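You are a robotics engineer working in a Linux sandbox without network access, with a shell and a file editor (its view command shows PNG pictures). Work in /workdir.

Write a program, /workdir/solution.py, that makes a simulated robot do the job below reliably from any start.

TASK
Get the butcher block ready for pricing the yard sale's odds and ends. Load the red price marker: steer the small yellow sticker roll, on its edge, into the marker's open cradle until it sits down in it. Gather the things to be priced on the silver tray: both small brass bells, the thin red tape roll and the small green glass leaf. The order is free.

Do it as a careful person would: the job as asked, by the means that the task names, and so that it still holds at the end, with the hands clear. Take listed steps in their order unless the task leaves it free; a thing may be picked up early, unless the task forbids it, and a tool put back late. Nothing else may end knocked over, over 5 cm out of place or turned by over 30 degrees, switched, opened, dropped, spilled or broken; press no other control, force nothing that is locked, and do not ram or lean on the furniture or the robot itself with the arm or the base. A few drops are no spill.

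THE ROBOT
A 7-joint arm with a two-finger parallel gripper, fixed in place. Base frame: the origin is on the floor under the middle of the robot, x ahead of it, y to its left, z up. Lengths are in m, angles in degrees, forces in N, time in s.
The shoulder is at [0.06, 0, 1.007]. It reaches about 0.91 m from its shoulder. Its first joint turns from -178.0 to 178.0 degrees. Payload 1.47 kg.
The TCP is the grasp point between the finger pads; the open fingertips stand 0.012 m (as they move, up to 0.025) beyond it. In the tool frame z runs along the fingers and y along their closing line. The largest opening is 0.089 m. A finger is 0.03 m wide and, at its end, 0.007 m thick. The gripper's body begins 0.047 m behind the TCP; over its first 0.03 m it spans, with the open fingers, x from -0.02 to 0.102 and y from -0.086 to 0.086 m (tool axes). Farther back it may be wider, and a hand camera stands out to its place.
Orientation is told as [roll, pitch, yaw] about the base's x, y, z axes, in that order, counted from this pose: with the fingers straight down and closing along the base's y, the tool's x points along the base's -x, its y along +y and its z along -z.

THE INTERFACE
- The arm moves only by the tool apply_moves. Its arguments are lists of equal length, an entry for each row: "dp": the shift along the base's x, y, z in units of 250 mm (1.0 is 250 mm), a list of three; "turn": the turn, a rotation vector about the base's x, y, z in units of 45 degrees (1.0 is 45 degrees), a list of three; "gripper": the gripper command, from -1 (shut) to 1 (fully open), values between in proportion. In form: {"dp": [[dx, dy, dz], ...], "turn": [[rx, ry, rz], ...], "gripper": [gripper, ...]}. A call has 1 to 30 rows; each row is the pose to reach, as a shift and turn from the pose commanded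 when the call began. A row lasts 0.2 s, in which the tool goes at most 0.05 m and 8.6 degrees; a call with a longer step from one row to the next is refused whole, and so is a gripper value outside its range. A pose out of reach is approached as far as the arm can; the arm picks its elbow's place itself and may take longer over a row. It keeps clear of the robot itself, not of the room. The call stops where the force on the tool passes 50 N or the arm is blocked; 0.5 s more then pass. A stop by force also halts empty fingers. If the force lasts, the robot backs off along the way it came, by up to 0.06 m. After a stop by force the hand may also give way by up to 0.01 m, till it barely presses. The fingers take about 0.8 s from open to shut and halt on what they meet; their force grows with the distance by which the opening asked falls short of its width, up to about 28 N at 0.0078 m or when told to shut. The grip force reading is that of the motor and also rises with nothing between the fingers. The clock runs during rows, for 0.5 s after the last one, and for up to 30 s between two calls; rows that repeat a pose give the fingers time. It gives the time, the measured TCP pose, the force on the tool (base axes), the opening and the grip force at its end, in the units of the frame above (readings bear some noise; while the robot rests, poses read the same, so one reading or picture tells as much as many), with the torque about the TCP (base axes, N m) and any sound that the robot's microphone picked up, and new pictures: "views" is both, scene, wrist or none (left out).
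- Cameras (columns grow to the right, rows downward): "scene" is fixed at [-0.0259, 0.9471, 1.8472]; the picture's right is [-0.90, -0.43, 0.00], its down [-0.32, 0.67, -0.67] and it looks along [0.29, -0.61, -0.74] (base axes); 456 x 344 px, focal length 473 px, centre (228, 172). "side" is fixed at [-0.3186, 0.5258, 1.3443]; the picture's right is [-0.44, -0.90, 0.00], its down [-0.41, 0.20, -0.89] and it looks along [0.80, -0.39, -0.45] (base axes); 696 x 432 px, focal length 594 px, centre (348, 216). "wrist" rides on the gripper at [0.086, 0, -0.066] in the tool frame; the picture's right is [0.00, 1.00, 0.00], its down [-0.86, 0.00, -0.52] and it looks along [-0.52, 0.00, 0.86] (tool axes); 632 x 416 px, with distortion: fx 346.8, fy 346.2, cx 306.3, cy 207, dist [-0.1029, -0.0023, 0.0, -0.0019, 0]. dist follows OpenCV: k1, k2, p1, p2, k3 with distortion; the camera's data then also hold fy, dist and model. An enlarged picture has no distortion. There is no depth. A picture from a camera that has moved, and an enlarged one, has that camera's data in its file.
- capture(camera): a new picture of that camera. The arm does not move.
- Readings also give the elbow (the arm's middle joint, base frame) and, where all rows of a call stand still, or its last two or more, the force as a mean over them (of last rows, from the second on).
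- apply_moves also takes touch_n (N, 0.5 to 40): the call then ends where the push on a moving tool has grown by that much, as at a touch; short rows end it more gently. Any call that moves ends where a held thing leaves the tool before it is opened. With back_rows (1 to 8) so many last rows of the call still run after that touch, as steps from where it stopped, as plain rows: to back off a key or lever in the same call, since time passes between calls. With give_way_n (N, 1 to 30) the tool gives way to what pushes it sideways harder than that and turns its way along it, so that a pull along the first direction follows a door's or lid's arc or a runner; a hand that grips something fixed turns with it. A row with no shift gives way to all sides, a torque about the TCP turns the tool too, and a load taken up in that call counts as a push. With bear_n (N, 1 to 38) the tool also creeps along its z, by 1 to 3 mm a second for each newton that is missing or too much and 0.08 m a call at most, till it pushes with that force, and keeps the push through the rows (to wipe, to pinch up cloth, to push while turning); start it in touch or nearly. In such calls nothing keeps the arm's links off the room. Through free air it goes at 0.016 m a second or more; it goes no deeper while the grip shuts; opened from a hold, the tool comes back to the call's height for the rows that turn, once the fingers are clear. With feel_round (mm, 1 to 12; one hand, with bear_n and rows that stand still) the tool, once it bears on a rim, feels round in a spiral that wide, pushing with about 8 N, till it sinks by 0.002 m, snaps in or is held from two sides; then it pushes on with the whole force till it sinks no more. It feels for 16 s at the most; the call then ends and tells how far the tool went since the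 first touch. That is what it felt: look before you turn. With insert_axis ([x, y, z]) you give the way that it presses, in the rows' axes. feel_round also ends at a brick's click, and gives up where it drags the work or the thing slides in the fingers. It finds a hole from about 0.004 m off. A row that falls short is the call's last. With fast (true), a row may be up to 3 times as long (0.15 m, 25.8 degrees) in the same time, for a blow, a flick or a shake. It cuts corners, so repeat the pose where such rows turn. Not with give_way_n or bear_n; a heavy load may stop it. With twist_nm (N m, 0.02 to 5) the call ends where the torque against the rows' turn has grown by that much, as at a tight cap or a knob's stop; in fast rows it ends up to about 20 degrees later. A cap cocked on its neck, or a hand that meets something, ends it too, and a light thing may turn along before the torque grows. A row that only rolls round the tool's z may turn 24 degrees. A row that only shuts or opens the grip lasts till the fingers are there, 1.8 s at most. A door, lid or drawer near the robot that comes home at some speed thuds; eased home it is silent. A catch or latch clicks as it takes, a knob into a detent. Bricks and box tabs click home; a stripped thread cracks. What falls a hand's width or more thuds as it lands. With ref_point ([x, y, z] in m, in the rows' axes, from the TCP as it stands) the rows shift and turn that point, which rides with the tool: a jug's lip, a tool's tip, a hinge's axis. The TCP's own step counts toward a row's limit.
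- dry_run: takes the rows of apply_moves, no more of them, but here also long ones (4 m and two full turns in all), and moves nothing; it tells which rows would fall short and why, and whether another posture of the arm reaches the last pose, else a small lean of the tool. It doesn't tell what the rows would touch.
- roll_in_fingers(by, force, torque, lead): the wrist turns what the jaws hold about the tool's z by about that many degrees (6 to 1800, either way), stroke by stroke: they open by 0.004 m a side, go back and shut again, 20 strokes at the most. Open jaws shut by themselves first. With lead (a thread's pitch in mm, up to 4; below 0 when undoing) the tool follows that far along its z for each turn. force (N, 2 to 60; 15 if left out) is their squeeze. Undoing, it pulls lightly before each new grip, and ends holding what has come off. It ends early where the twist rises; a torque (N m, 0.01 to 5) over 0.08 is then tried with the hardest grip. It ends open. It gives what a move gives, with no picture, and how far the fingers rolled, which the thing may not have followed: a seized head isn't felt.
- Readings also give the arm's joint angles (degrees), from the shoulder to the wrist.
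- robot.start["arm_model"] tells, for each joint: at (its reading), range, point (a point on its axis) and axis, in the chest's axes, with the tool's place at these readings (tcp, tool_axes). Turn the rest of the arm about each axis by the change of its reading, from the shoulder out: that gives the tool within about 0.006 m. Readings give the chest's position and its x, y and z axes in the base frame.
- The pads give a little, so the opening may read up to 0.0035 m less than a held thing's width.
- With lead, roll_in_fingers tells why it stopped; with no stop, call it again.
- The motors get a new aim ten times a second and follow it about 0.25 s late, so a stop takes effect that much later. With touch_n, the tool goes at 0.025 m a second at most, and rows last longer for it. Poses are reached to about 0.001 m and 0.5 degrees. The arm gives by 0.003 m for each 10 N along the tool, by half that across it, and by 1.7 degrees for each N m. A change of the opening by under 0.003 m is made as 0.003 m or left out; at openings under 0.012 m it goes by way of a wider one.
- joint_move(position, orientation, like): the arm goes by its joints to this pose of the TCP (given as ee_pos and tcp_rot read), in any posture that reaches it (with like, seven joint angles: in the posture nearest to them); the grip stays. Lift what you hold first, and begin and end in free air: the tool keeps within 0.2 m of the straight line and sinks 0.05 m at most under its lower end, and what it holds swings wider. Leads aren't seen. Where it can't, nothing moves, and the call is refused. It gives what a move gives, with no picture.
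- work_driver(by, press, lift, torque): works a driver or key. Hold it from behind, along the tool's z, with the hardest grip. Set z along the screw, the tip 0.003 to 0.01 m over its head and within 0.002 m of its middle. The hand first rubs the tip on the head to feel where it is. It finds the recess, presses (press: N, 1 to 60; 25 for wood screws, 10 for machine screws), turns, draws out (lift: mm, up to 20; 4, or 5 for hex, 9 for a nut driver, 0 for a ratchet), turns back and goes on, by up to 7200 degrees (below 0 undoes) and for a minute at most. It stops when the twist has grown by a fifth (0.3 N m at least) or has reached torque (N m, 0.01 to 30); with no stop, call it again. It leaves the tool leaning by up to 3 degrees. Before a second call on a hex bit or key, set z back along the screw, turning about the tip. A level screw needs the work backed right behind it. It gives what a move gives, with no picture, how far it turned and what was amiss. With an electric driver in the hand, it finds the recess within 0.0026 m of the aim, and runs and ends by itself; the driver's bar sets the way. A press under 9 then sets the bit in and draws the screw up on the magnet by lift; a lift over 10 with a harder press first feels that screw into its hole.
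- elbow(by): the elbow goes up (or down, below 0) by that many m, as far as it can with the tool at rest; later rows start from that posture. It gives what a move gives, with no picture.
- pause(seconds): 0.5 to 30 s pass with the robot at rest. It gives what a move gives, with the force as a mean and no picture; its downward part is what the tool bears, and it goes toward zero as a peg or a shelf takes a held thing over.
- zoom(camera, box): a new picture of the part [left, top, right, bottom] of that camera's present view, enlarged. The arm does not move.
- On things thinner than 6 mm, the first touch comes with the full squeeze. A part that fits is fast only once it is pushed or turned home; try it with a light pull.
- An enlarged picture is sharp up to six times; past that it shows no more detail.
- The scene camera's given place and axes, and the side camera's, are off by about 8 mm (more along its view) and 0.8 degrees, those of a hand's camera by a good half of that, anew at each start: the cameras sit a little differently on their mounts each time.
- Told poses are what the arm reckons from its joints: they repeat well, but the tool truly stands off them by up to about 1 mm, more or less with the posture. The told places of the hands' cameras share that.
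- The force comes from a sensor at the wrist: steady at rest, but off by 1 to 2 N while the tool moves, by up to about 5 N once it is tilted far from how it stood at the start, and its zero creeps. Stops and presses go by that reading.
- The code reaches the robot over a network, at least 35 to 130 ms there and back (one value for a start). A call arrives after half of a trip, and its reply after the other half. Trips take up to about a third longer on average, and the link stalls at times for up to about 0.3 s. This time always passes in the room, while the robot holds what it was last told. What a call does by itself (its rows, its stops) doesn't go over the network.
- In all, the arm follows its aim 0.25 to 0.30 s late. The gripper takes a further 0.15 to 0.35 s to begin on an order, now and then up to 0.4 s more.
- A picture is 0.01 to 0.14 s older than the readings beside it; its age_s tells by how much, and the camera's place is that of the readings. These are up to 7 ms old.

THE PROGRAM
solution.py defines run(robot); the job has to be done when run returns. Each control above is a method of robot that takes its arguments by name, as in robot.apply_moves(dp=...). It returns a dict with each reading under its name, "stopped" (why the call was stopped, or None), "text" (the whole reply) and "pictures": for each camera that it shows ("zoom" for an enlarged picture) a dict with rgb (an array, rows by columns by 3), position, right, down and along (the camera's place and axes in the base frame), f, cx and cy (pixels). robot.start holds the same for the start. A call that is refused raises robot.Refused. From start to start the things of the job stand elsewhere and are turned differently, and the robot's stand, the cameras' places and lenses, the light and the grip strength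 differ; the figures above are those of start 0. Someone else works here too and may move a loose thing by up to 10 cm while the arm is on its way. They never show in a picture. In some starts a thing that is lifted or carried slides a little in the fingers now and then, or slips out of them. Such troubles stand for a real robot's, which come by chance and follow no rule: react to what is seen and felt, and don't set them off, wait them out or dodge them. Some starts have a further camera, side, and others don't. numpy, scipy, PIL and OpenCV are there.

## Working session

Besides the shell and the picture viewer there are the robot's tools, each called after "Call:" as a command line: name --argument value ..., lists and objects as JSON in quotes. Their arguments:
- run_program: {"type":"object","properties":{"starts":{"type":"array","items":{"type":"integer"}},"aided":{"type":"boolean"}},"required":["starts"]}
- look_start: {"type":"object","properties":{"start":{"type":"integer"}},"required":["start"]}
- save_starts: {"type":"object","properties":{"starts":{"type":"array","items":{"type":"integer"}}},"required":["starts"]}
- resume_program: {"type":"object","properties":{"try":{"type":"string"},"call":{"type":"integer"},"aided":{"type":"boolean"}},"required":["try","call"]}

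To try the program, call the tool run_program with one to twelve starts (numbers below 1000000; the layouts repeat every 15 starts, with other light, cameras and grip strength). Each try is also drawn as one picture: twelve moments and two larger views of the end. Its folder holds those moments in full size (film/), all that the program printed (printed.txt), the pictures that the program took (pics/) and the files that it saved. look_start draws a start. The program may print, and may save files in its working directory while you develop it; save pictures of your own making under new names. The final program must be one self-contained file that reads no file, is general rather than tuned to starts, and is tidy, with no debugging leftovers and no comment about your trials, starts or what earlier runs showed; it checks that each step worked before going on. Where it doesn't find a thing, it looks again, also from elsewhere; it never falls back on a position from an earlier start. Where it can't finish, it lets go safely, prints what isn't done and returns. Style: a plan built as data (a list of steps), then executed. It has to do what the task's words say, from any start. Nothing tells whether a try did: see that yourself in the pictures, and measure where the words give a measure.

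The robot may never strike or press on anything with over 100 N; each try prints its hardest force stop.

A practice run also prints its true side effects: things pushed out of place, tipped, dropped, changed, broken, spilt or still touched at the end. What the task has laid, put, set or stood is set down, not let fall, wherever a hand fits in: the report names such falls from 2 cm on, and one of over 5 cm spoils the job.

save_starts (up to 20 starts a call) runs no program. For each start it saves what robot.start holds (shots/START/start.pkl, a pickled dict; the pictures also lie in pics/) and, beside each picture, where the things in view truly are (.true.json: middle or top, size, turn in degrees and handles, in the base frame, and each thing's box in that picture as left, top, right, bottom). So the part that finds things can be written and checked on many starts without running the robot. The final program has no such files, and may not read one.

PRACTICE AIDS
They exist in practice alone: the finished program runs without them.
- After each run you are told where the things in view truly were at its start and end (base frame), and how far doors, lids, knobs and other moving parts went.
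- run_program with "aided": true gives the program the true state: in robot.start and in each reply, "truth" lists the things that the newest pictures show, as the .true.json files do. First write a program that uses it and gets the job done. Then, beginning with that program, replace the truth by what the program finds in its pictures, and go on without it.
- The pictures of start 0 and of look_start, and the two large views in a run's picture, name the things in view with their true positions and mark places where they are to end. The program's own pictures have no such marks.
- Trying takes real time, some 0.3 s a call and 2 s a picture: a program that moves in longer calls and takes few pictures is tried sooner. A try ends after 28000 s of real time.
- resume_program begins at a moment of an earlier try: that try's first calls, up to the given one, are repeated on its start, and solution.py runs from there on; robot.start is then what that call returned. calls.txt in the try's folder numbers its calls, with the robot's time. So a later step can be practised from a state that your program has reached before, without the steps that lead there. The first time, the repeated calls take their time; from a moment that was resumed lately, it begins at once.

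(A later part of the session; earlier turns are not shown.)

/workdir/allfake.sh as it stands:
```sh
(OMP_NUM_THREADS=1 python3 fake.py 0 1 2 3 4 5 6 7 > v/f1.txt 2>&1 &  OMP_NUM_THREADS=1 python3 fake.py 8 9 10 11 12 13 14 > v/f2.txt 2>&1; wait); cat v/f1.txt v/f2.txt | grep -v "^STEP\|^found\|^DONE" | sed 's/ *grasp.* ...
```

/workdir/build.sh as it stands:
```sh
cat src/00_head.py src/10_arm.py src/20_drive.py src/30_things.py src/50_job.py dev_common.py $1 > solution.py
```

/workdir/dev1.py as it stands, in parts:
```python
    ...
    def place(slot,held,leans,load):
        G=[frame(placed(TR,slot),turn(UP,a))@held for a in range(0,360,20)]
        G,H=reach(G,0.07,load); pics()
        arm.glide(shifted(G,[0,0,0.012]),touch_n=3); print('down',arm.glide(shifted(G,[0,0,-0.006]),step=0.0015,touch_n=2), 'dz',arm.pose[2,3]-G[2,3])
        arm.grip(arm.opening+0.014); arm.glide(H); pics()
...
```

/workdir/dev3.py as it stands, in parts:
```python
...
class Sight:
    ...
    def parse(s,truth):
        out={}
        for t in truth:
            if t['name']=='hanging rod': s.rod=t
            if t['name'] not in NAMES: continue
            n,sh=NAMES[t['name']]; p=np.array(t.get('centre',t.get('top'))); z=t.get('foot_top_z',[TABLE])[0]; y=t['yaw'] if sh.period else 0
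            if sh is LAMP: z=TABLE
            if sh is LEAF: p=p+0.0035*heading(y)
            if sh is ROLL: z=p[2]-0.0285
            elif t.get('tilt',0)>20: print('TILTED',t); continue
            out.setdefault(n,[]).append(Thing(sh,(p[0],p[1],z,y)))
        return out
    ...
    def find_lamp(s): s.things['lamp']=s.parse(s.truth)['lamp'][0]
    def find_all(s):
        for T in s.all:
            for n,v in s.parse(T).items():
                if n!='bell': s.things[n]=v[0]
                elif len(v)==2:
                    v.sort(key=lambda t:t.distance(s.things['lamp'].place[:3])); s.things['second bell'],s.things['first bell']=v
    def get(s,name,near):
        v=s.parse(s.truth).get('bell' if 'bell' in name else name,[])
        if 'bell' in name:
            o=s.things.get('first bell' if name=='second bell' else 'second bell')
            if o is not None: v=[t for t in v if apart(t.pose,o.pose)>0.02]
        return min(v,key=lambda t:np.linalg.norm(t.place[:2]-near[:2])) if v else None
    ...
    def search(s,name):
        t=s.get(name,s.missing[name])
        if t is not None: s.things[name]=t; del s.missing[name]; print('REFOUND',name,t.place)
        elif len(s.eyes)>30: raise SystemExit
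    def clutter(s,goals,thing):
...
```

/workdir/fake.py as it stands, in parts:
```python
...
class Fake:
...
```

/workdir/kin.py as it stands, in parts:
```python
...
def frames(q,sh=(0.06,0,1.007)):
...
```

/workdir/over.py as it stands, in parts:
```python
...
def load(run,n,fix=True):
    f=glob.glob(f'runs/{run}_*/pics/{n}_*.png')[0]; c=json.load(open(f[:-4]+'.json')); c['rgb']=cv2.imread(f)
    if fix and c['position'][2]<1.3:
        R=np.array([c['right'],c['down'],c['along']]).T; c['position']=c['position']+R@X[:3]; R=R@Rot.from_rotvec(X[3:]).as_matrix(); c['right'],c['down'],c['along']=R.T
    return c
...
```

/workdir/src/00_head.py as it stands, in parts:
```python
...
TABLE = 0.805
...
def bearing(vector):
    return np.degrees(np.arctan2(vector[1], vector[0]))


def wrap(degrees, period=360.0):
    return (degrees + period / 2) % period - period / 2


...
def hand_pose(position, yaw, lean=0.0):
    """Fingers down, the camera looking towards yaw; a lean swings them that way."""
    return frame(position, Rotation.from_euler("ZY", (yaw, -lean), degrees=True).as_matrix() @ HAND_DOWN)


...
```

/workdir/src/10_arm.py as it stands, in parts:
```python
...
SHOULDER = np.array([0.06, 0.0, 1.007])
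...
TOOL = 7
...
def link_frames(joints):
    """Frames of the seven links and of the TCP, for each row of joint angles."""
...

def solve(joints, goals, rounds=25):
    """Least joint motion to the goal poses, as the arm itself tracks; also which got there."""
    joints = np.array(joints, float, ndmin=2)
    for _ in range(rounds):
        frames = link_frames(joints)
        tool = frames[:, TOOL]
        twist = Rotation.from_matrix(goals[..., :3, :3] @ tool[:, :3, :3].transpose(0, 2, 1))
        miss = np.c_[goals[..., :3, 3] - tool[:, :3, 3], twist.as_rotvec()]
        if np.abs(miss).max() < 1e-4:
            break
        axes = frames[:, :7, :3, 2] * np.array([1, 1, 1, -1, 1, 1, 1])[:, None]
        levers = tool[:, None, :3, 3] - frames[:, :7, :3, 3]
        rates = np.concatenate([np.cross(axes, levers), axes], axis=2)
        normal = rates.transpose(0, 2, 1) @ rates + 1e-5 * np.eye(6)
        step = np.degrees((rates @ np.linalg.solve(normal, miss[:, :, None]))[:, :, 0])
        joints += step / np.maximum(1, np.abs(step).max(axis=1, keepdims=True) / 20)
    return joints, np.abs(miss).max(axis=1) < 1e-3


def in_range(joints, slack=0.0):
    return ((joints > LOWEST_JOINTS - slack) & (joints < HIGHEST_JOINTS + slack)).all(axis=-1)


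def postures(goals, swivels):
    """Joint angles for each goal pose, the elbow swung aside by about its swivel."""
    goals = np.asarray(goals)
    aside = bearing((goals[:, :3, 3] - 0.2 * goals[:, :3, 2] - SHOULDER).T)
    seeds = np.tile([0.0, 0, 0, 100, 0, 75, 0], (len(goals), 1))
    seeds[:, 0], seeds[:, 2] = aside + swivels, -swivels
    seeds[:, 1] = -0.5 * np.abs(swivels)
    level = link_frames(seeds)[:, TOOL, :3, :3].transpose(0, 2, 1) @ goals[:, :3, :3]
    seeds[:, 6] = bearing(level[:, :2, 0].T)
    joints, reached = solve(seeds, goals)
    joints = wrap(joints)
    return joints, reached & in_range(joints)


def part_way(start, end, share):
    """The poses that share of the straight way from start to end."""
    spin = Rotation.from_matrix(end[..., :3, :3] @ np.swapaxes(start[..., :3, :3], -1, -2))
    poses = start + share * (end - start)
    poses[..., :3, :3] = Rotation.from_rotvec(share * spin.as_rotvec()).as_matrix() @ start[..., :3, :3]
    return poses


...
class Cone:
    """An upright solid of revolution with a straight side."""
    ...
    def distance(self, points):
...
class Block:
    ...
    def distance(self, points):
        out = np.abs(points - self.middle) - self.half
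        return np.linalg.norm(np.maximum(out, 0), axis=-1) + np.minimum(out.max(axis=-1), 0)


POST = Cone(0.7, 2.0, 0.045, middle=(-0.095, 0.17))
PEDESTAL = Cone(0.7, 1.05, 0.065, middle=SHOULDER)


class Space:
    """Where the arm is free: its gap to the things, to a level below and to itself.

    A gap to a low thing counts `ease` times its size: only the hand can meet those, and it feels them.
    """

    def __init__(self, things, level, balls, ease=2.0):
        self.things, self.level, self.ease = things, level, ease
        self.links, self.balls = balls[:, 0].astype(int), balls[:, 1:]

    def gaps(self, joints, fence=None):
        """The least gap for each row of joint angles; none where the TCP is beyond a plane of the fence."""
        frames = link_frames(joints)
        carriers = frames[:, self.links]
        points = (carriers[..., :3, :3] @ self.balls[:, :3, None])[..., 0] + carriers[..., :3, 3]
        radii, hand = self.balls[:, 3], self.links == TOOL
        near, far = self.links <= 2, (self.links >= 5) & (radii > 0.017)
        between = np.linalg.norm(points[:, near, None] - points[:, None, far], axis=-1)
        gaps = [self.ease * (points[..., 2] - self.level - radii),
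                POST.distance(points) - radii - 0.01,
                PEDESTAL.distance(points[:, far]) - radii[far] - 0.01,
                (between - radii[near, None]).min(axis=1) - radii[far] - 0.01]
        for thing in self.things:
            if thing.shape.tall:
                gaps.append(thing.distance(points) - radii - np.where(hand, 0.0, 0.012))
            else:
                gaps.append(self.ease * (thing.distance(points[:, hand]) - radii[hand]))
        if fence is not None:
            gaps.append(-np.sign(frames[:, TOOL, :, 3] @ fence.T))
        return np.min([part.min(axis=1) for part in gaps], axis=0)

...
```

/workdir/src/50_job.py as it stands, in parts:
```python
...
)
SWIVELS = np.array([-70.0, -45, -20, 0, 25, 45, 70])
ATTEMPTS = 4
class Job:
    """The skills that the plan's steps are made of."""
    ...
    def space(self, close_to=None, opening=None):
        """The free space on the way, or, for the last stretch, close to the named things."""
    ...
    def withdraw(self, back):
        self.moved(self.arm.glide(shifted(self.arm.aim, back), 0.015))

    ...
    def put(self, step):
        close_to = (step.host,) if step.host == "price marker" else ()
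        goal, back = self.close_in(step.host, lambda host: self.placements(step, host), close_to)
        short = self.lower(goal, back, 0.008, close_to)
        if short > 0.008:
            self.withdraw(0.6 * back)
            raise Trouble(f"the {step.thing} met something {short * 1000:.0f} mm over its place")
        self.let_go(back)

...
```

```bash
cd /workdir && cat > t7.py <<'E'
from fake import *
f=Fake(6); job=Job(f); job.sight.find_lamp(); job.sight.find_all(); job.level=TABLE+0.015
f.w=job.arm.opening=0.048
sp=job.space(()); rng=np.random.default_rng(0)
def why(sp,q):
    fr=link_frames(q); c=fr[:,sp.links]; P=((c[...,:3,:3]@sp.balls[:,:3,None])[...,0]+c[...,:3,3])[0]; r=sp.balls[:,3]; hand=sp.links==TOOL
    out={}
    for n,t in job.things.items():
        if t.shape.tall: d=t.distance(P)-r-np.where(hand,0,.012)
        else: d=np.where(hand,sp.ease*(t.distance(P)-r),9)
        out[n]=(round(float(d.min()),3),int(sp.links[d.argmin()]))
    out['post']=(round(float((POST.distance(P)-r-.01).min()),3),0)
    return sorted(out.items(),key=lambda k:k[1][0])[:2]
T=job.things['tray']; print(T.place)
for p in ([0.75,-0.03,0.84],[0.68,-0.02,0.84],[0.75,0.09,0.84]):
  sw=np.array([25,45,70,95,120.])
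  for z in (0,0.065):
    J,ok=postures([hand_pose(np.add(p,(0,0,z)),90)]*len(sw),sw)
    for q,o,s in zip(J,ok,sw): print(p,z,s,o,q.round(),why(sp,q))
E
OMP_NUM_THREADS=1 python3 t7.py
```

```text
[  0.71    0.04    0.805 -90.   ]
[0.75, -0.03, 0.84] 0 25.0 True [ 10.  56. -25.  57.  22.  71.  78.] [('tray', (0.005, 7)), ('lamp', (0.007, 3))]
[0.75, -0.03, 0.84] 0 45.0 True [ 19.  62. -45.  55.  40.  76.  72.] [('tray', (0.005, 7)), ('lamp', (0.01, 3))]
[0.75, -0.03, 0.84] 0 70.0 False [ 158.  -60. -140.   56.  -35.   74.  102.] [('lamp', (-0.047, 3)), ('tray', (0.005, 7))]
[0.75, -0.03, 0.84] 0 95.0 False [ 157.  -61. -138.   56.  -37.   75.  102.] [('lamp', (-0.049, 3)), ('tray', (0.005, 7))]
[0.75, -0.03, 0.84] 0 120.0 False [ 157.  -61. -138.   56.  -37.   75.  102.] [('lamp', (-0.05, 3)), ('tray', (0.005, 7))]
[0.75, -0.03, 0.84] 0.065 25.0 True [  9.  55. -26.  49.  21.  80.  80.] [('lamp', (-0.018, 3)), ('post', (0.059, 0))]
[0.75, -0.03, 0.84] 0.065 45.0 True [ 17.  60. -47.  48.  40.  85.  74.] [('lamp', (-0.017, 3)), ('post', (0.051, 0))]
[0.75, -0.03, 0.84] 0.065 70.0 False [ 160.  -58. -137.   48.  -36.   84.  100.] [('lamp', (-0.038, 3)), ('post', (0.119, 0))]
[0.75, -0.03, 0.84] 0.065 95.0 False [ 159.  -59. -136.   48.  -37.   84.  100.] [('lamp', (-0.039, 3)), ('post', (0.119, 0))]
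[0.75, -0.03, 0.84] 0.065 120.0 False [ 159.  -59. -136.   48.  -37.   84.  101.] [('lamp', (-0.04, 3)), ('post', (0.119, 0))]
[0.68, -0.02, 0.84] 0 25.0 True [ 18.  39. -26.  87.  19.  58.  77.] [('lamp', (-0.038, 3)), ('tray', (0.035, 7))]
[0.68, -0.02, 0.84] 0 45.0 True [ 32.  47. -47.  85.  36.  64.  68.] [('lamp', (-0.016, 3)), ('tray', (0.035, 7))]
[0.68, -0.02, 0.84] 0 70.0 False [ 146.  -46. -135.   86.  -34.   63.  108.] [('lamp', (-0.044, 3)), ('tray', (0.035, 7))]
[0.68, -0.02, 0.84] 0 95.0 False [ 145.  -46. -134.   85.  -36.   64.  108.] [('lamp', (-0.047, 3)), ('tray', (0.035, 7))]
[0.68, -0.02, 0.84] 0 120.0 False [ 144.  -47. -133.   85.  -36.   64.  109.] [('lamp', (-0.048, 3)), ('tray', (0.035, 7))]
[0.68, -0.02, 0.84] 0.065 25.0 True [ 18.  35. -28.  82.  17.  67.  78.] [('lamp', (-0.057, 3)), ('post', (0.049, 0))]
[0.68, -0.02, 0.84] 0.065 45.0 True [ 33.  43. -50.  81.  34.  72.  69.] [('lamp', (-0.018, 3)), ('post', (0.04, 0))]
[0.68, -0.02, 0.84] 0.065 70.0 False [ 144.  -42. -131.   81.  -33.   71.  106.] [('lamp', (-0.042, 3)), ('post', (0.121, 0))]
[0.68, -0.02, 0.84] 0.065 95.0 False [ 143.  -43. -129.   81.  -34.   72.  107.] [('lamp', (-0.044, 3)), ('post', (0.121, 0))]
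[0.68, -0.02, 0.84] 0.065 120.0 False [ 143.  -43. -129.   81.  -34.   72.  107.] [('lamp', (-0.044, 3)), ('post', (0.121, 0))]
[0.75, 0.09, 0.84] 0 25.0 True [ 20.  58. -25.  54.  22.  72.  89.] [('tray', (0.005, 7)), ('lamp', (0.014, 3))]
[0.75, 0.09, 0.84] 0 45.0 True [ 27.  63. -45.  52.  40.  77.  82.] [('tray', (0.005, 7)), ('lamp', (0.037, 3))]
[0.75, 0.09, 0.84] 0 70.0 False [ 169.  -62. -140.   53.  -36.   76.  111.] [('lamp', (-0.037, 3)), ('tray', (0.005, 7))]
[0.75, 0.09, 0.84] 0 95.0 False [ 168.  -62. -138.   52.  -38.   76.  112.] [('lamp', (-0.04, 3)), ('tray', (0.005, 7))]
[0.75, 0.09, 0.84] 0 120.0 False [ 168.  -62. -138.   52.  -38.   76.  112.] [('lamp', (-0.04, 3)), ('tray', (0.005, 7))]
[0.75, 0.09, 0.84] 0.065 25.0 True [ 18.  57. -26.  45.  22.  82.  90.] [('lamp', (-0.009, 3)), ('post', (0.05, 0))]
[0.75, 0.09, 0.84] 0.065 45.0 True [ 25.  62. -47.  43.  40.  86.  85.] [('lamp', (0.013, 3)), ('post', (0.044, 0))]
[0.75, 0.09, 0.84] 0.065 70.0 False [ 171.  -60. -138.   44.  -36.   85.  109.] [('lamp', (-0.027, 3)), ('post', (0.117, 0))]
[0.75, 0.09, 0.84] 0.065 95.0 False [ 171.  -61. -136.   44.  -38.   86.  110.] [('lamp', (-0.029, 3)), ('post', (0.117, 0))]
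[0.75, 0.09, 0.84] 0.065 120.0 False [ 171.  -61. -136.   44.  -38.   86.  110.] [('lamp', (-0.029, 3)), ('post', (0.117, 0))]
```

```bash
cd /workdir && python3 - <<'E'
s=open('src/10_arm.py').read()
s=s.replace('''def solve(joints, goals, rounds=25):
    """Least joint motion''','''def solve(joints, goals, rounds=25, free=np.ones(7)):
    """Least joint motion''')
s=s.replace("axes = frames[:, :7, :3, 2] * np.array([1, 1, 1, -1, 1, 1, 1])[:, None]","axes = frames[:, :7, :3, 2] * (free * (1, 1, 1, -1, 1, 1, 1))[:, None]")
a=s.index("def postures"); b=s.index("def part_way")
s=s[:a]+'''def postures(goals, swivels):
    """Joint angles for each goal pose with the upper arm turned by its swivel; also which are possible."""
    goals = np.asarray(goals)
    wrists = goals[:, :3, 3] - 0.25 * goals[:, :3, 2] - SHOULDER
    stretch = np.clip((np.linalg.norm(wrists, axis=1) - 0.3) / 0.42, 0, 1)
    seeds = np.tile([0.0, 0, 0, 0, 0, 65, 0], (len(goals), 1))
    seeds[:, 0] = bearing(wrists.T) + swivels * (1 - 0.75 * stretch)
    seeds[:, 1], seeds[:, 2], seeds[:, 3] = 85 * stretch - 20, -swivels, 145 - 95 * stretch
    seeds[:, 4] = 0.7 * stretch * swivels
    level = link_frames(seeds)[:, TOOL, :3, :3].transpose(0, 2, 1) @ goals[:, :3, :3]
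    seeds[:, 6] = bearing(level[:, :2, 0].T)
    joints, reached = solve(seeds, goals, free=np.arange(7) != 2)
    joints = wrap(joints)
    return joints, reached & in_range(joints)


'''+s[b:]
s=s.replace('''        for thing in self.things:
            if thing.shape.tall:
                gaps.append(thing.distance(points) - radii - np.where(hand, 0.0, 0.012))
            else:
                gaps.append(self.ease * (thing.distance(points[:, hand]) - radii[hand]))
''','''        low = hand | ((points[..., 2] - radii).min(axis=0) < TABLE + 0.17)
        for thing in self.things:
            parts, ease = (..., 1) if thing.shape.tall else (low, self.ease)
            gap = thing.distance(points[:, parts, :]) - radii[parts]
            gaps.append(np.where(hand[parts], ease * gap, gap - 0.012))
''').replace("parts, ease = (..., 1)","parts, ease = (slice(None), 1)").replace("points[:, parts, :]","points[:, parts]")
s=s.replace("    A gap to a low thing counts `ease` times its size: only the hand can meet those, and it feels them.","    The hand's gap to a low thing counts `ease` times its size: the hand would feel it, and it would not tip.")
open('src/10_arm.py','w').write(s)
s=open('src/50_job.py').read()
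s=s.replace("SWIVELS = np.array([-70.0, -45, -20, 0, 25, 45, 70])","SWIVELS = np.arange(-80.0, 81, 20)")
open('src/50_job.py','w').write(s)
E
sh build.sh dev3.py; sed -i 's/\[25,45,70,95,120.\]/[20,40,60,80.]/' t7.py; OMP_NUM_THREADS=1 python3 t7.py | head -17;  OMP_NUM_THREADS=1 V=1 timeout 550 python3 fake.py 6 2>&1 | cut -c1-220 | head -50
```

```text
[  0.71    0.04    0.805 -90.   ]
[0.75, -0.03, 0.84] 0 20.0 True [  8.  55. -20.  57.  17.  70.  80.] [('tray', (0.005, 7)), ('lamp', (0.009, 3))]
[0.75, -0.03, 0.84] 0 40.0 True [ 17.  60. -40.  56.  35.  74.  73.] [('tray', (0.005, 7)), ('lamp', (0.008, 3))]
[0.75, -0.03, 0.84] 0 60.0 True [ 23.  68. -60.  54.  54.  81.  68.] [('tray', (0.005, 7)), ('lamp', (0.028, 3))]
[0.75, -0.03, 0.84] 0 80.0 True [ 27.  77. -80.  53.  74.  90.  65.] [('tray', (0.005, 7)), ('post', (0.043, 0))]
[0.75, -0.03, 0.84] 0.065 20.0 True [  7.  54. -20.  49.  16.  79.  81.] [('lamp', (-0.016, 3)), ('post', (0.062, 0))]
[0.75, -0.03, 0.84] 0.065 40.0 True [ 14.  58. -40.  48.  33.  83.  76.] [('lamp', (-0.019, 3)), ('post', (0.053, 0))]
[0.75, -0.03, 0.84] 0.065 60.0 True [ 20.  64. -60.  47.  51.  89.  71.] [('lamp', (-0.004, 3)), ('post', (0.048, 0))]
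[0.75, -0.03, 0.84] 0.065 80.0 True [ 23.  72. -80.  45.  70.  96.  68.] [('lamp', (0.034, 3)), ('post', (0.046, 0))]
[0.68, -0.02, 0.84] 0 20.0 True [ 14.  38. -20.  87.  14.  58.  80.] [('lamp', (-0.037, 3)), ('tray', (0.035, 7))]
[0.68, -0.02, 0.84] 0 40.0 True [ 28.  44. -40.  86.  30.  62.  71.] [('lamp', (-0.031, 3)), ('tray', (0.035, 7))]
[0.68, -0.02, 0.84] 0 60.0 True [ 39.  54. -60.  84.  49.  70.  62.] [('lamp', (0.022, 3)), ('tray', (0.035, 7))]
[0.68, -0.02, 0.84] 0 80.0 True [ 45.  70. -80.  83.  69.  83.  55.] [('tray', (0.035, 7)), ('post', (0.038, 0))]
[0.68, -0.02, 0.84] 0.065 20.0 True [ 13.  34. -20.  82.  12.  66.  81.] [('lamp', (-0.068, 3)), ('post', (0.054, 0))]
[0.68, -0.02, 0.84] 0.065 40.0 True [ 27.  39. -40.  82.  26.  69.  74.] [('lamp', (-0.038, 3)), ('post', (0.043, 0))]
[0.68, -0.02, 0.84] 0.065 60.0 True [ 38.  48. -60.  80.  42.  75.  66.] [('lamp', (0.005, 3)), ('post', (0.039, 0))]
[0.68, -0.02, 0.84] 0.065 80.0 True [ 43.  62. -80.  79.  61.  87.  58.] [('post', (0.038, 0)), ('lamp', (0.048, 4))]
== start 6
    path [-48. -22.  -2. 116.  -1.  86. 130.] [-53.  13.   0.  86.  41.  79. -90.] ends [0.036 0.05 ] -> [0.036, 0.05] 0.2s
    path [-53.  13.   0.  86.  41.  79. -90.] [ -57.   -5.  -20.  102.   27.  112. -133.] ends [0.053 0.091] -> [0.041] 0.3s
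    path [ -57.   -5.  -20.  102.   27.  112. -133.] [  1. -10.  40. 105. -25. 108. 126.] ends [0.091 0.05 ] -> [0.04, 0.019, 0.018, 0.023] 17.4s
    path [  1. -10.  40. 105. -25. 108. 126.] [ 34.  24. -20.  72. -32.  87.  93.] ends [0.05 0.04] -> [0.05, 0.04] 0.4s
STEP sticker roll cpu 21
    path [ 34.  24. -20.  72. -32.  87.  93.] [  1. -13.   0. 147.  -1.  20.   3.] ends [0.04  0.042] -> [0.035, 0.03] 1.1s
    grasp price sticker roll yaw -180 lean 25 [  1.   3.   0. 145.  -3.   8.   4.]
    path [  1. -10.   0. 147.  -2.  18.   3.] [-19. -17.  35. 139.   5.  31.  13.] ends [0.048 0.05 ] -> [0.042, 0.045] 0.2s
DONE sticker roll
STEP first bell cpu 23
    path [-19. -17.  35. 139.   5.  31.  13.] [-57.  65.  64.  56. -52.  70.  -9.] ends [0.05  0.066] -> [0.025, 0.018, 0.018, 0.034, 0.053] 20.6s
    grasp small brass bell yaw -180 lean 15 [-47.  76.  60.  40. -54.  68. -14.]
    path [-55.  67.  63.  53. -53.  69. -10.] [ 33.  73. -83.  55.  58.  88.  69.] ends [0.044 0.04 ] -> [0.038, 0.021, 0.022, 0.022, 0.02, 0.024, 0.019, 0.018, 0.022] 20.2s
DONE first bell
STEP second bell cpu 65
    path [ 33.  73. -83.  55.  58.  88.  69.] [  2.  -7. -42. 135.   6.  47. 106.] ends [0.04  0.049] -> [0.019, 0.018, 0.02, 0.019, 0.018, 0.023, 0.019, 0.029] 11.0s
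    grasp small brass bell yaw 30 lean 10 [  3.   6. -41. 138.  23.  36.  94.]
    path [  3.  -5. -43. 136.   9.  44. 104.] [ 26.  72. -83.  49.  78. 105.  38.] ends [0.043 0.044] -> [0.035, 0.018, 0.018, 0.019, 0.032, 0.024, 0.019] 7.2s
DONE second bell
STEP red tape roll cpu 86
    path [ 26.  72. -83.  49.  78. 105.  38.] [ 48. -40. -17. 144. -13.  85.  -8.] ends [0.044 0.039] -> [0.034, 0.028, 0.032, 0.03] 2.1s
    grasp electrical tape roll yaw -135 lean 10 [ 46. -40. -20. 156. -16.  73.  -7.]
    path [ 47. -41. -18. 147. -13.  83.  -8.] [ 49.  54. -63.  73.  37.  81. -83.] ends [0.039 0.039] -> [0.027, 0.02, 0.032] 5.2s
DONE red tape roll
STEP glass leaf cpu 94
    path [ 49.  54. -63.  73.  37.  81. -83.] [-24. -17. -37. 142. -13.  53.   9.] ends [0.039 0.066] -> [0.023, 0.019, 0.019, 0.02, 0.019, 0.019] 12.6s
    grasp leaf suncatcher yaw 120 lean 0 [-22.  -6. -41. 148.  -7.  37.   3.]
    path [-23. -16. -38. 143. -12.  50.   8.] [ 44.  67. -84.  78.  66.  89.  13.] ends [0.071 0.038] -> [0.018, 0.018, 0.019, 0.018, 0.022, 0.023] 23.2s
DONE glass leaf
    path [ 44.  67. -84.  78.  66.  89.  13.] [ 47.  59. -80.  37.  23. 100.  72.] ends [0.038 0.038] -> [0.038] 1.1s
robot time 244 calls 147 least lamp gap 0.018 cpu 133
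```

```bash
cd /workdir && python3 - <<'E'
import cv2,numpy as np
ims=[]
for s in (0,3,6):
    a=cv2.imread(f'shots/{s}/pics/000_scene.png'); b=cv2.imread(f'shots/{s}/pics/000_side.png'); b=cv2.resize(b,None,fx=344/b.shape[0],fy=344/b.shape[0]); a=cv2.resize(a,(456,344)); r=np.hstack([a,b]); o=np.zeros((344,1060,3),np.uint8); o[:,:r.shape[1]]=r[:,:1060]; ims.append(o)
cv2.imwrite('v/a.png',np.vstack(ims))
E
```

```text
(no output)
```

View /workdir/v/a.png

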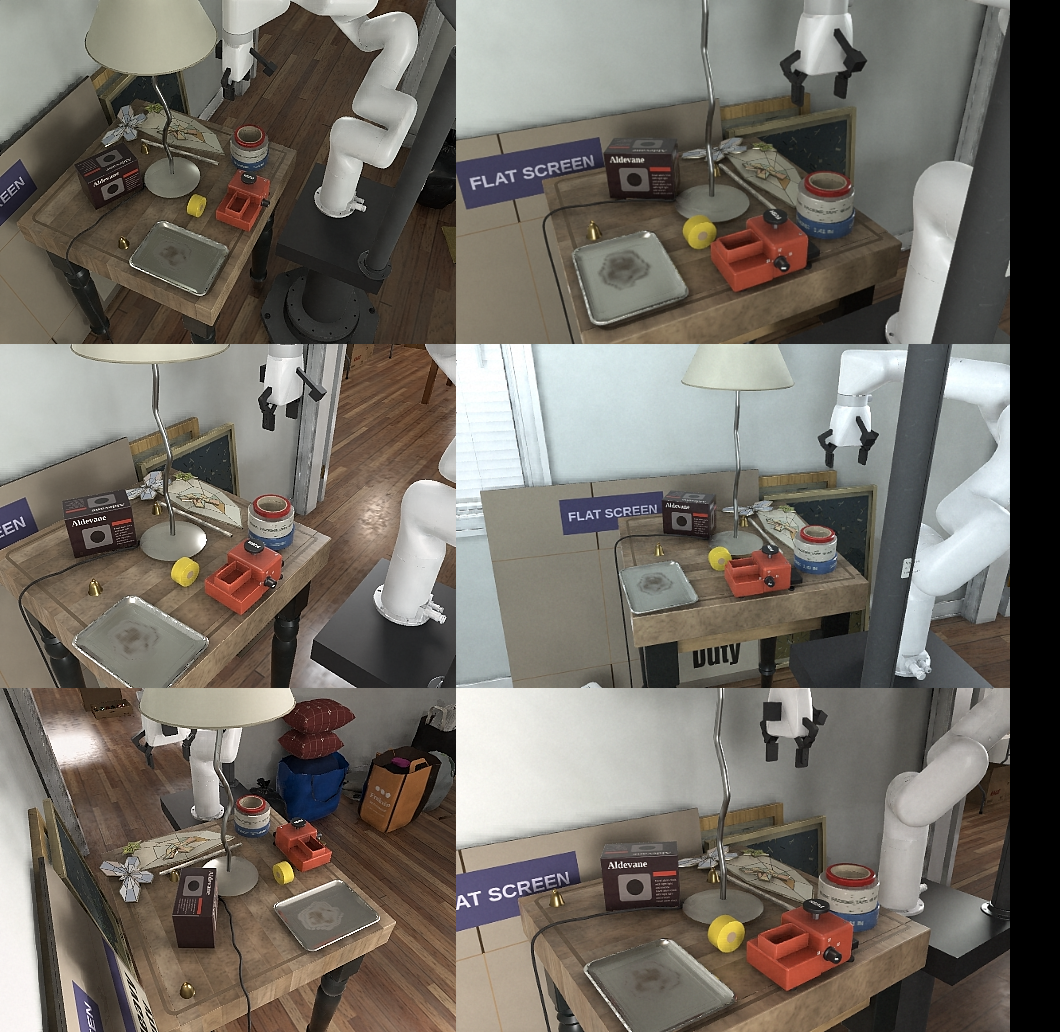

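```bash
cd /workdir && python3 - <<'E'
import pickle,numpy as np,json
np.set_printoptions(precision=3,suppress=True)
def tri(s,a,b):
    P=pickle.load(open(f'shots/{s}/start.pkl','rb'))['pictures']; A=np.zeros((3,3)); B=np.zeros(3)
    k=344/P['side']['rgb'].shape[0]; ks=np.array([456/P['scene']['rgb'].shape[1],344/P['scene']['rgb'].shape[0]])
    for c,uv in ((P['scene'],np.array(a)/ks),(P['side'],(np.array(b)-(456,0))/k)):
        d=np.array(c['along'])+np.array(c['right'])*(uv[0]-c['cx'])/c['f']+np.array(c['down'])*(uv[1]-c['cy'])/c['f']; d/=np.linalg.norm(d)
        M=np.eye(3)-np.outer(d,d); A+=M; B+=M@c['position']
    return np.linalg.solve(A,B)
print('s3 carton corner',tri(3,(128,93),(758,124)),'frame',tri(3,(236,80),(873,143)),'back frame',tri(3,(196,74),(835,127)))
print('s0 carton corner',tri(0,(90,76),(719,99)),'frame',tri(0,(188,72),(857,117)))
print('s6 carton',tri(6,(43,168),(698,122)),'frame',tri(6,(52,113),(824,133)),'back',tri(6,(35,122),(776,115)))
for s in (0,3,6):
    T=json.load(open(f'shots/{s}/pics/000_scene.true.json'))['things']; print([(t['name'],t.get('centre'),t.get('size')) for t in T if 'table' in t['name'] or 'frame' in t['name'] or 'box' in t['name']])
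E
```

```text
s3 carton corner [1.02  0.004 0.876] frame [ 0.947 -0.471  0.785] back frame [ 1.048 -0.346  0.828]
s0 carton corner [ 0.959 -0.042  0.88 ] frame [ 0.708 -0.326  0.832]
s6 carton [ 0.271 -0.547  0.887] frame [-0.215 -0.511  0.779] back [-0.031 -0.557  0.859]
[('wavy table lamp', [0.528, 0.176, 1.14], [0.293, 0.293, 0.668])]
[('wavy table lamp', [0.578, 0.226, 1.14], [0.293, 0.293, 0.668])]
[('wavy table lamp', [0.476, -0.128, 1.14], [0.293, 0.293, 0.668]), ('clock box', [0.591, -0.249, 0.862], [0.15, 0.085, 0.115])]
```

```bash
cd /workdir && cat > mont2.py <<'E'
import sys,cv2,pickle,numpy as np
L=pickle.load(open(f'runs/{sys.argv[1]}/log.pkl','rb')); cols=int(sys.argv[2]); W=int(sys.argv[3]); H=W*416//632
have=[i for i,(n,k,r) in enumerate(L) if 'wrist' in (r.get('pictures') or {})]
if len(sys.argv)==4: print(have); sys.exit()
ims=[]
for n in sys.argv[4:]:
    im=cv2.resize(list(L[int(n)][2]['pictures'].values())[-1][ 'rgb'][...,::-1] if int(n) not in have else L[int(n)][2]['pictures']['wrist']['rgb'][...,::-1],(W,H),interpolation=cv2.INTER_AREA).copy(); cv2.putText(im,n,(4,18),0,0.6,(0,255,255),2); ims.append(im)
while len(ims)%cols: ims.append(np.zeros_like(ims[0]))
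cv2.imwrite('v/a.png',np.vstack([np.hstack(ims[j:j+cols]) for j in range(0,len(ims),cols)]))
E
for s in 17 18 24 29; do python3 mont2.py 009_start$s 1 1; done; python3 mont2.py 009_start24 3 500 0 3 8 15 20 27 36 42 94 102 109 119
```

```text
[0, 6, 9, 16, 19, 25, 35, 41, 46, 48, 50, 52, 55, 59, 61, 63, 65, 68, 72, 74, 76, 78, 81, 88, 98, 104, 114, 127, 133, 139, 148, 154, 162, 178, 184, 187]
[0, 4, 8, 13, 17, 23, 31, 38, 41, 48, 54, 59, 61, 64, 67, 70, 74, 76, 79, 82, 85, 90, 97, 104, 113, 126, 133, 140, 147, 157, 167, 173, 182, 195, 201, 205]
[0, 6, 9, 15, 19, 27, 36, 42, 45, 52, 58, 63, 65, 68, 70, 74, 78, 80, 83, 85, 89, 95, 102, 108, 119, 133, 139, 147, 157, 163, 172, 186, 192, 195]
[0, 4, 8, 14, 19, 25, 33, 39, 42, 49, 55, 60, 62, 64, 66, 69, 73, 75, 77, 79, 82, 88, 99, 105, 114, 128, 134, 140, 150, 156, 163, 175, 181, 184]Traceback (most recent call last):
  File "/workdir/mont2.py", line 7, in <module>
    im=cv2.resize(list(L[int(n)][2]['pictures'].values())[-1][ 'rgb'][...,::-1] if int(n) not in have else L[int(n)][2]['pictures']['wrist']['rgb'][...,::-1],(W,H),interpolation=cv2.INTER_AREA).copy(); cv2.putText(im,n,(4,18),0,0.6,(0,255,255),2); ims.append(im)
                  ~~~~~~~~~~~~~~~~~~~~~~~~~~~~~~~~~~~~~~~^^^^
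IndexError: list index out of range
```

```bash
cd /workdir && python3 mont2.py 009_start24 3 500 0 6 9 15 19 27 36 42 95 102 119 147
```

```text
(no output)
```

View /workdir/v/a.png

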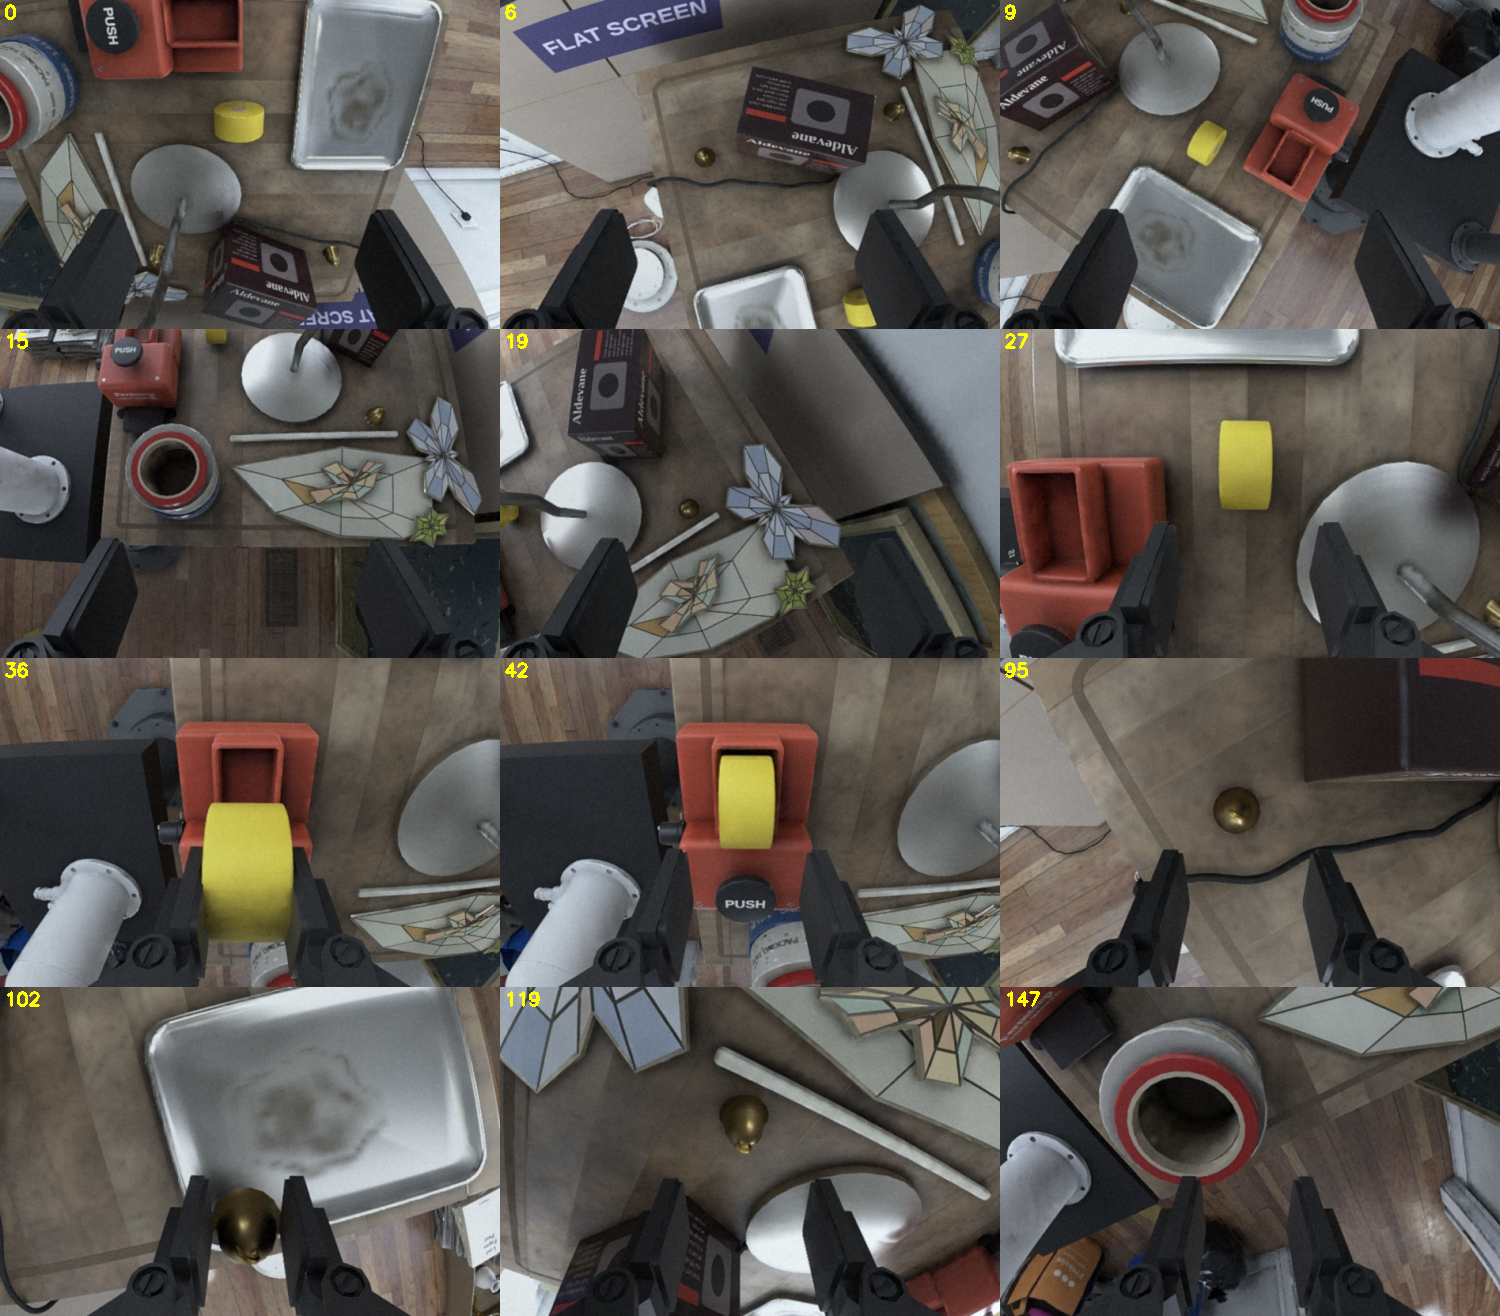

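```bash
cd /workdir && python3 - <<'E'
s=open('src/10_arm.py').read()
s=s.replace('''            gaps.append(np.where(hand[parts], ease * gap, gap - 0.012))
''','''            gaps.append(np.where(hand[parts], ease * gap, gap - 0.012))
            if thing.shape.tall:
                out = np.abs(points[:, hand, :2] - thing.place[:2]).max(axis=-1)
                gaps.append(self.ease * (WORK_SQUARE - out - radii[hand]))
''')
s=s.replace("PEDESTAL = Cone(0.7, 1.05, 0.065, middle=SHOULDER)\n","PEDESTAL = Cone(0.7, 1.05, 0.065, middle=SHOULDER)\nWORK_SQUARE = 0.44\n")
s=s.replace("and it would not tip.\n","and it would not tip.\n    The hand also keeps within a square round the lamp, since the room beyond the block is not known.\n")
open('src/10_arm.py','w').write(s)
s=open('src/50_job.py').read()
s=s.replace("        if short > 0.008:\n            self.withdraw(0.6","        if short > 0.015:\n            self.withdraw(0.6")
open('src/50_job.py','w').write(s)
s=open('dev3.py').read()
s=s.replace("print('TILTED',t); continue","print('TILTED',t['name'],t['centre'],t['tilt']); continue").replace("len(s.eyes)>30","len(s.eyes)>40")
open('dev3.py','w').write(s)
E
sh build.sh dev3.py; sh allfake.sh
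```

```text
== start 0 roll 90/25; bell -165/10; bell 105/0; roll -135/0; suncatcher 30/0; robot time 206 calls 121 least lamp gap 0.018 cpu 57 
== start 1 roll -90/15; bell -15/5; bell 105/0;  path [ -5. 59. 86. 99. -60. 82. 150.] [ 68. -61. -51. 138. -42. 90. -8.] ends [0.021 0.048] -> None 26.2s roll 45/0; suncatcher -150/0; robot time 231 calls 138 least lamp gap 0.015 cpu 123 
== start 2 roll -90/15; bell -120/15; bell 105/0; roll -180/0; suncatcher 30/0; robot time 231 calls 138 least lamp gap 0.018 cpu 69 
== start 3 roll 90/20; bell 75/0; bell 105/0; roll 45/0; suncatcher -150/2; robot time 232 calls 138 least lamp gap 0.024 cpu 46 
== start 4 sticker roll: there is no free way to the place sticker roll: there is no free way to the place sticker roll: there is no free way to the place sticker roll: there is no free way to the place NOT DONE sticker roll first bell: there is no free way to the place first bell: there is no free way to the place first bell: there is no free way to the place first bell: there is no free way to the place NOT DONE first bell second bell: there is no free way to the place second bell: there is no free way to the pla
== start 5 roll 90/25; bell 150/20; bell 105/0; roll -135/0; suncatcher 30/0; robot time 207 calls 121 least lamp gap 0.018 cpu 53 
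== start 6 roll -180/25; bell -180/15; bell 30/10; roll -135/10; suncatcher 120/0; robot time 243 calls 146 least lamp gap 0.018 cpu 96 
== start 7 roll -90/15; bell -90/10; bell 105/0; roll -135/0; suncatcher 30/0; robot time 215 calls 127 least lamp gap 0.018 cpu 59 
== start 8 roll -90/15; bell 180/10; bell 105/0; roll -180/0; suncatcher 30/0; robot time 222 calls 132 least lamp gap 0.018 cpu 68 
== start 9 sticker roll: there is no free way to the place sticker roll: there is no free way to the place sticker roll: there is no free way to the place sticker roll: there is no free way to the place NOT DONE sticker roll first bell: there is no free way to the place first bell: there is no free way to the place first bell: there is no free way to the place first bell: there is no free way to the place NOT DONE first bell second bell: there is no free way to the place second bell: there is no free way to the pla
== start 10 roll 90/15; bell -165/10; bell 105/0; roll -180/0; suncatcher 30/0; robot time 222 calls 132 least lamp gap 0.018 cpu 62 
== start 11 roll -90/15; bell -105/5; bell 150/5; roll -135/0; suncatcher -150/4; robot time 206 calls 121 least lamp gap 0.019 cpu 68 
== start 12 roll -90/15; bell -45/5; bell 105/0; roll -180/0; suncatcher 30/0; robot time 210 calls 124 least lamp gap 0.016 cpu 57 
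== start 13 roll 90/15; bell 135/0; bell 120/10; roll 45/0; suncatcher -150/2; robot time 207 calls 121 least lamp gap 0.028 cpu 48 
== start 14 roll 90/15; bell 165/35; bell 105/0; roll 45/0; suncatcher -150/2; robot time 240 calls 143 least lamp gap 0.021 cpu 57 
```

```bash
cd /workdir && (OMP_NUM_THREADS=1 V=1 timeout 100 python3 -u fake.py 4 2>&1 | cut -c1-200 | head -12) & cd /workdir; OMP_NUM_THREADS=1 V=1 timeout 150 python3 -u fake.py 1 2>&1 | cut -c1-200 | head -22; wait
```

```text
== start 4
    path [  66.    0.    0.   85.    0.   95. -114.] [ 79.  15. -40. 118.   6.  10.   8.] ends [0.045 0.036] -> [0.045, 0.036] 0.2s
    path [ 79.  15. -40. 118.   6.  10.   8.] [ 90.   3. -20.  95.  -3.  85. -50.] ends [0.036 0.05 ] -> [0.029, 0.05] 2.7s
    path [ 90.   3. -20.  95.  -3.  85. -50.] [  11.    7.  -40.   90.   34.  112. -130.] ends [0.05 0.05] -> [0.034, 0.028, 0.029] 3.1s
    path [  11.    7.  -40.   90.   34.  112. -130.] [  5.  34. -20.  58.  51.  88. -87.] ends [0.05 0.05] -> [0.045, 0.043] 0.6s
STEP sticker roll cpu 9
sticker roll: there is no free way to the place
sticker roll: there is no free way to the place
sticker roll: there is no free way to the place
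sticker roll: there is no free way to the place
NOT DONE sticker roll
STEP first bell cpu 10
== start 1
    path [  56.  -43.  -10.  130.   -7.   92. -132.] [ 97.  24. -60.  87. -15.  59.  64.] ends [0.042 0.031] -> [0.04, 0.043, 0.031] 0.6s
    path [ 97.  24. -60.  87. -15.  59.  64.] [111.   5. -40.  92. -28. 110. 127.] ends [0.031 0.06 ] -> [0.031] 0.3s
    path [111.   5. -40.  92. -28. 110. 127.] [ 66. -63. -20. 144. -58.  91.  81.] ends [0.06  0.047] -> [0.043, 0.051, 0.04] 0.9s
    path [ 66. -63. -20. 144. -58.  91.  81.] [  5.  19. -20.  80.  47.  74. -83.] ends [0.047 0.047] -> [0.034, 0.029, 0.03, 0.028, 0.031] 4.4s
STEP sticker roll cpu 9
    path [  5.  19. -20.  80.  47.  74. -83.] [ -7. -18.  35. 140.  31.  52. -81.] ends [0.047 0.033] -> [0.046, 0.029, 0.033] 2.5s
    grasp price sticker roll yaw -90 lean 15 [ -7.  -6.  40. 144.  29.  36. -79.]
    path [ -7. -16.  36. 141.  31.  49. -81.] [ 67. -32. -18. 144. -10.  67. -34.] ends [0.048 0.05 ] -> [0.029, 0.029] 1.3s
DONE sticker roll
STEP first bell cpu 13
    path [ 67. -32. -18. 144. -10.  68. -34.] [  66.   40.  -42.   80.   31.   74. -144.] ends [0.05  0.015] -> [0.022, 0.015] 7.1s
    grasp small brass bell yaw -15 lean 5 [  67.   44.  -40.   86.   34.   65. -147.]
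    path [  67.   41.  -42.   81.   31.   72. -145.] [ -7.  62.  85.  95. -62.  79.  -5.] ends [0.015 0.031] -> [0.015, 0.026, 0.024, 0.024, 0.019] 22.7s
DONE first bell
STEP second bell cpu 45
    path [ -7.  62.  85.  95. -62.  79.  -5.] [-39.  64.  85.  85. -64.  88. 119.] ends [0.031 0.029] -> [0.019, 0.018, 0.021, 0.02, 0.033, 0.018, 0.019] 9.9s
    grasp small brass bell yaw 105 lean 0 [-39.  70.  80.  89. -69.  81. 121.]
    path [-39.  65.  84.  86. -65.  86. 120.] [ -5.  59.  86.  99. -60.  82. 150.] ends [0.03  0.021] -> [0.018, 0.041, 0.022, 0.029, 0.02, 0.018, 0.019] 10.7s
DONE second bell
STEP red tape roll cpu 68
    path [ -5.  59.  86.  99. -60.  82. 150.] [ 68. -61. -51. 138. -42.  90.  -8.] ends [0.021 0.048] -> None 27.7s
```

```bash
cd /workdir && cat > t8.py <<'E'
from fake import *
def why(job,sp,q):
    fr=link_frames(q); c=fr[:,sp.links]; P=((c[...,:3,:3]@sp.balls[:,:3,None])[...,0]+c[...,:3,3])[0]; r=sp.balls[:,3]; hand=sp.links==TOOL
    out={}
    for n,t in job.things.items():
        d=t.distance(P)-r; d=np.where(hand,d*(1 if t.shape.tall else sp.ease),d-.012)
        out[n]=(round(float(d.min()),3),int(sp.links[d.argmin()]))
    d=POST.distance(P)-r-.01; out['post']=(round(float(d.min()),3),int(sp.links[d.argmin()]))
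    return sorted(out.items(),key=lambda k:k[1][0])[:2]
if __name__=='__main__':
  f=Fake(4); job=Job(f); job.sight.find_lamp(); job.sight.find_all(); print({n:t.place for n,t in job.things.items()})
  sp=job.space(); print(why(job,sp,np.array([-7,-18,35,140,31,52,-81.])))
E
OMP_NUM_THREADS=1 python3 t8.py
```

```text
{'lamp': array([0.528, 0.226, 0.805, 0.   ]), 'sticker roll': array([0.39  , 0.31  , 0.8045, 0.    ]), 'price marker': array([0.28 , 0.279, 0.805, 0.   ]), 'red tape roll': array([0.347, 0.051, 0.889, 0.   ]), 'tray': array([0.36 , 0.46 , 0.805, 0.   ]), 'second bell': array([0.65 , 0.165, 0.805, 0.   ]), 'first bell': array([0.534, 0.452, 0.805, 0.   ]), 'glass leaf': array([ 0.728 , -0.0132,  0.81  , 30.    ]), 'carton': array([ 0.649,  0.341,  0.805, 62.   ])}
[('lamp', (0.023, 7)), ('post', (0.044, 2))]
```

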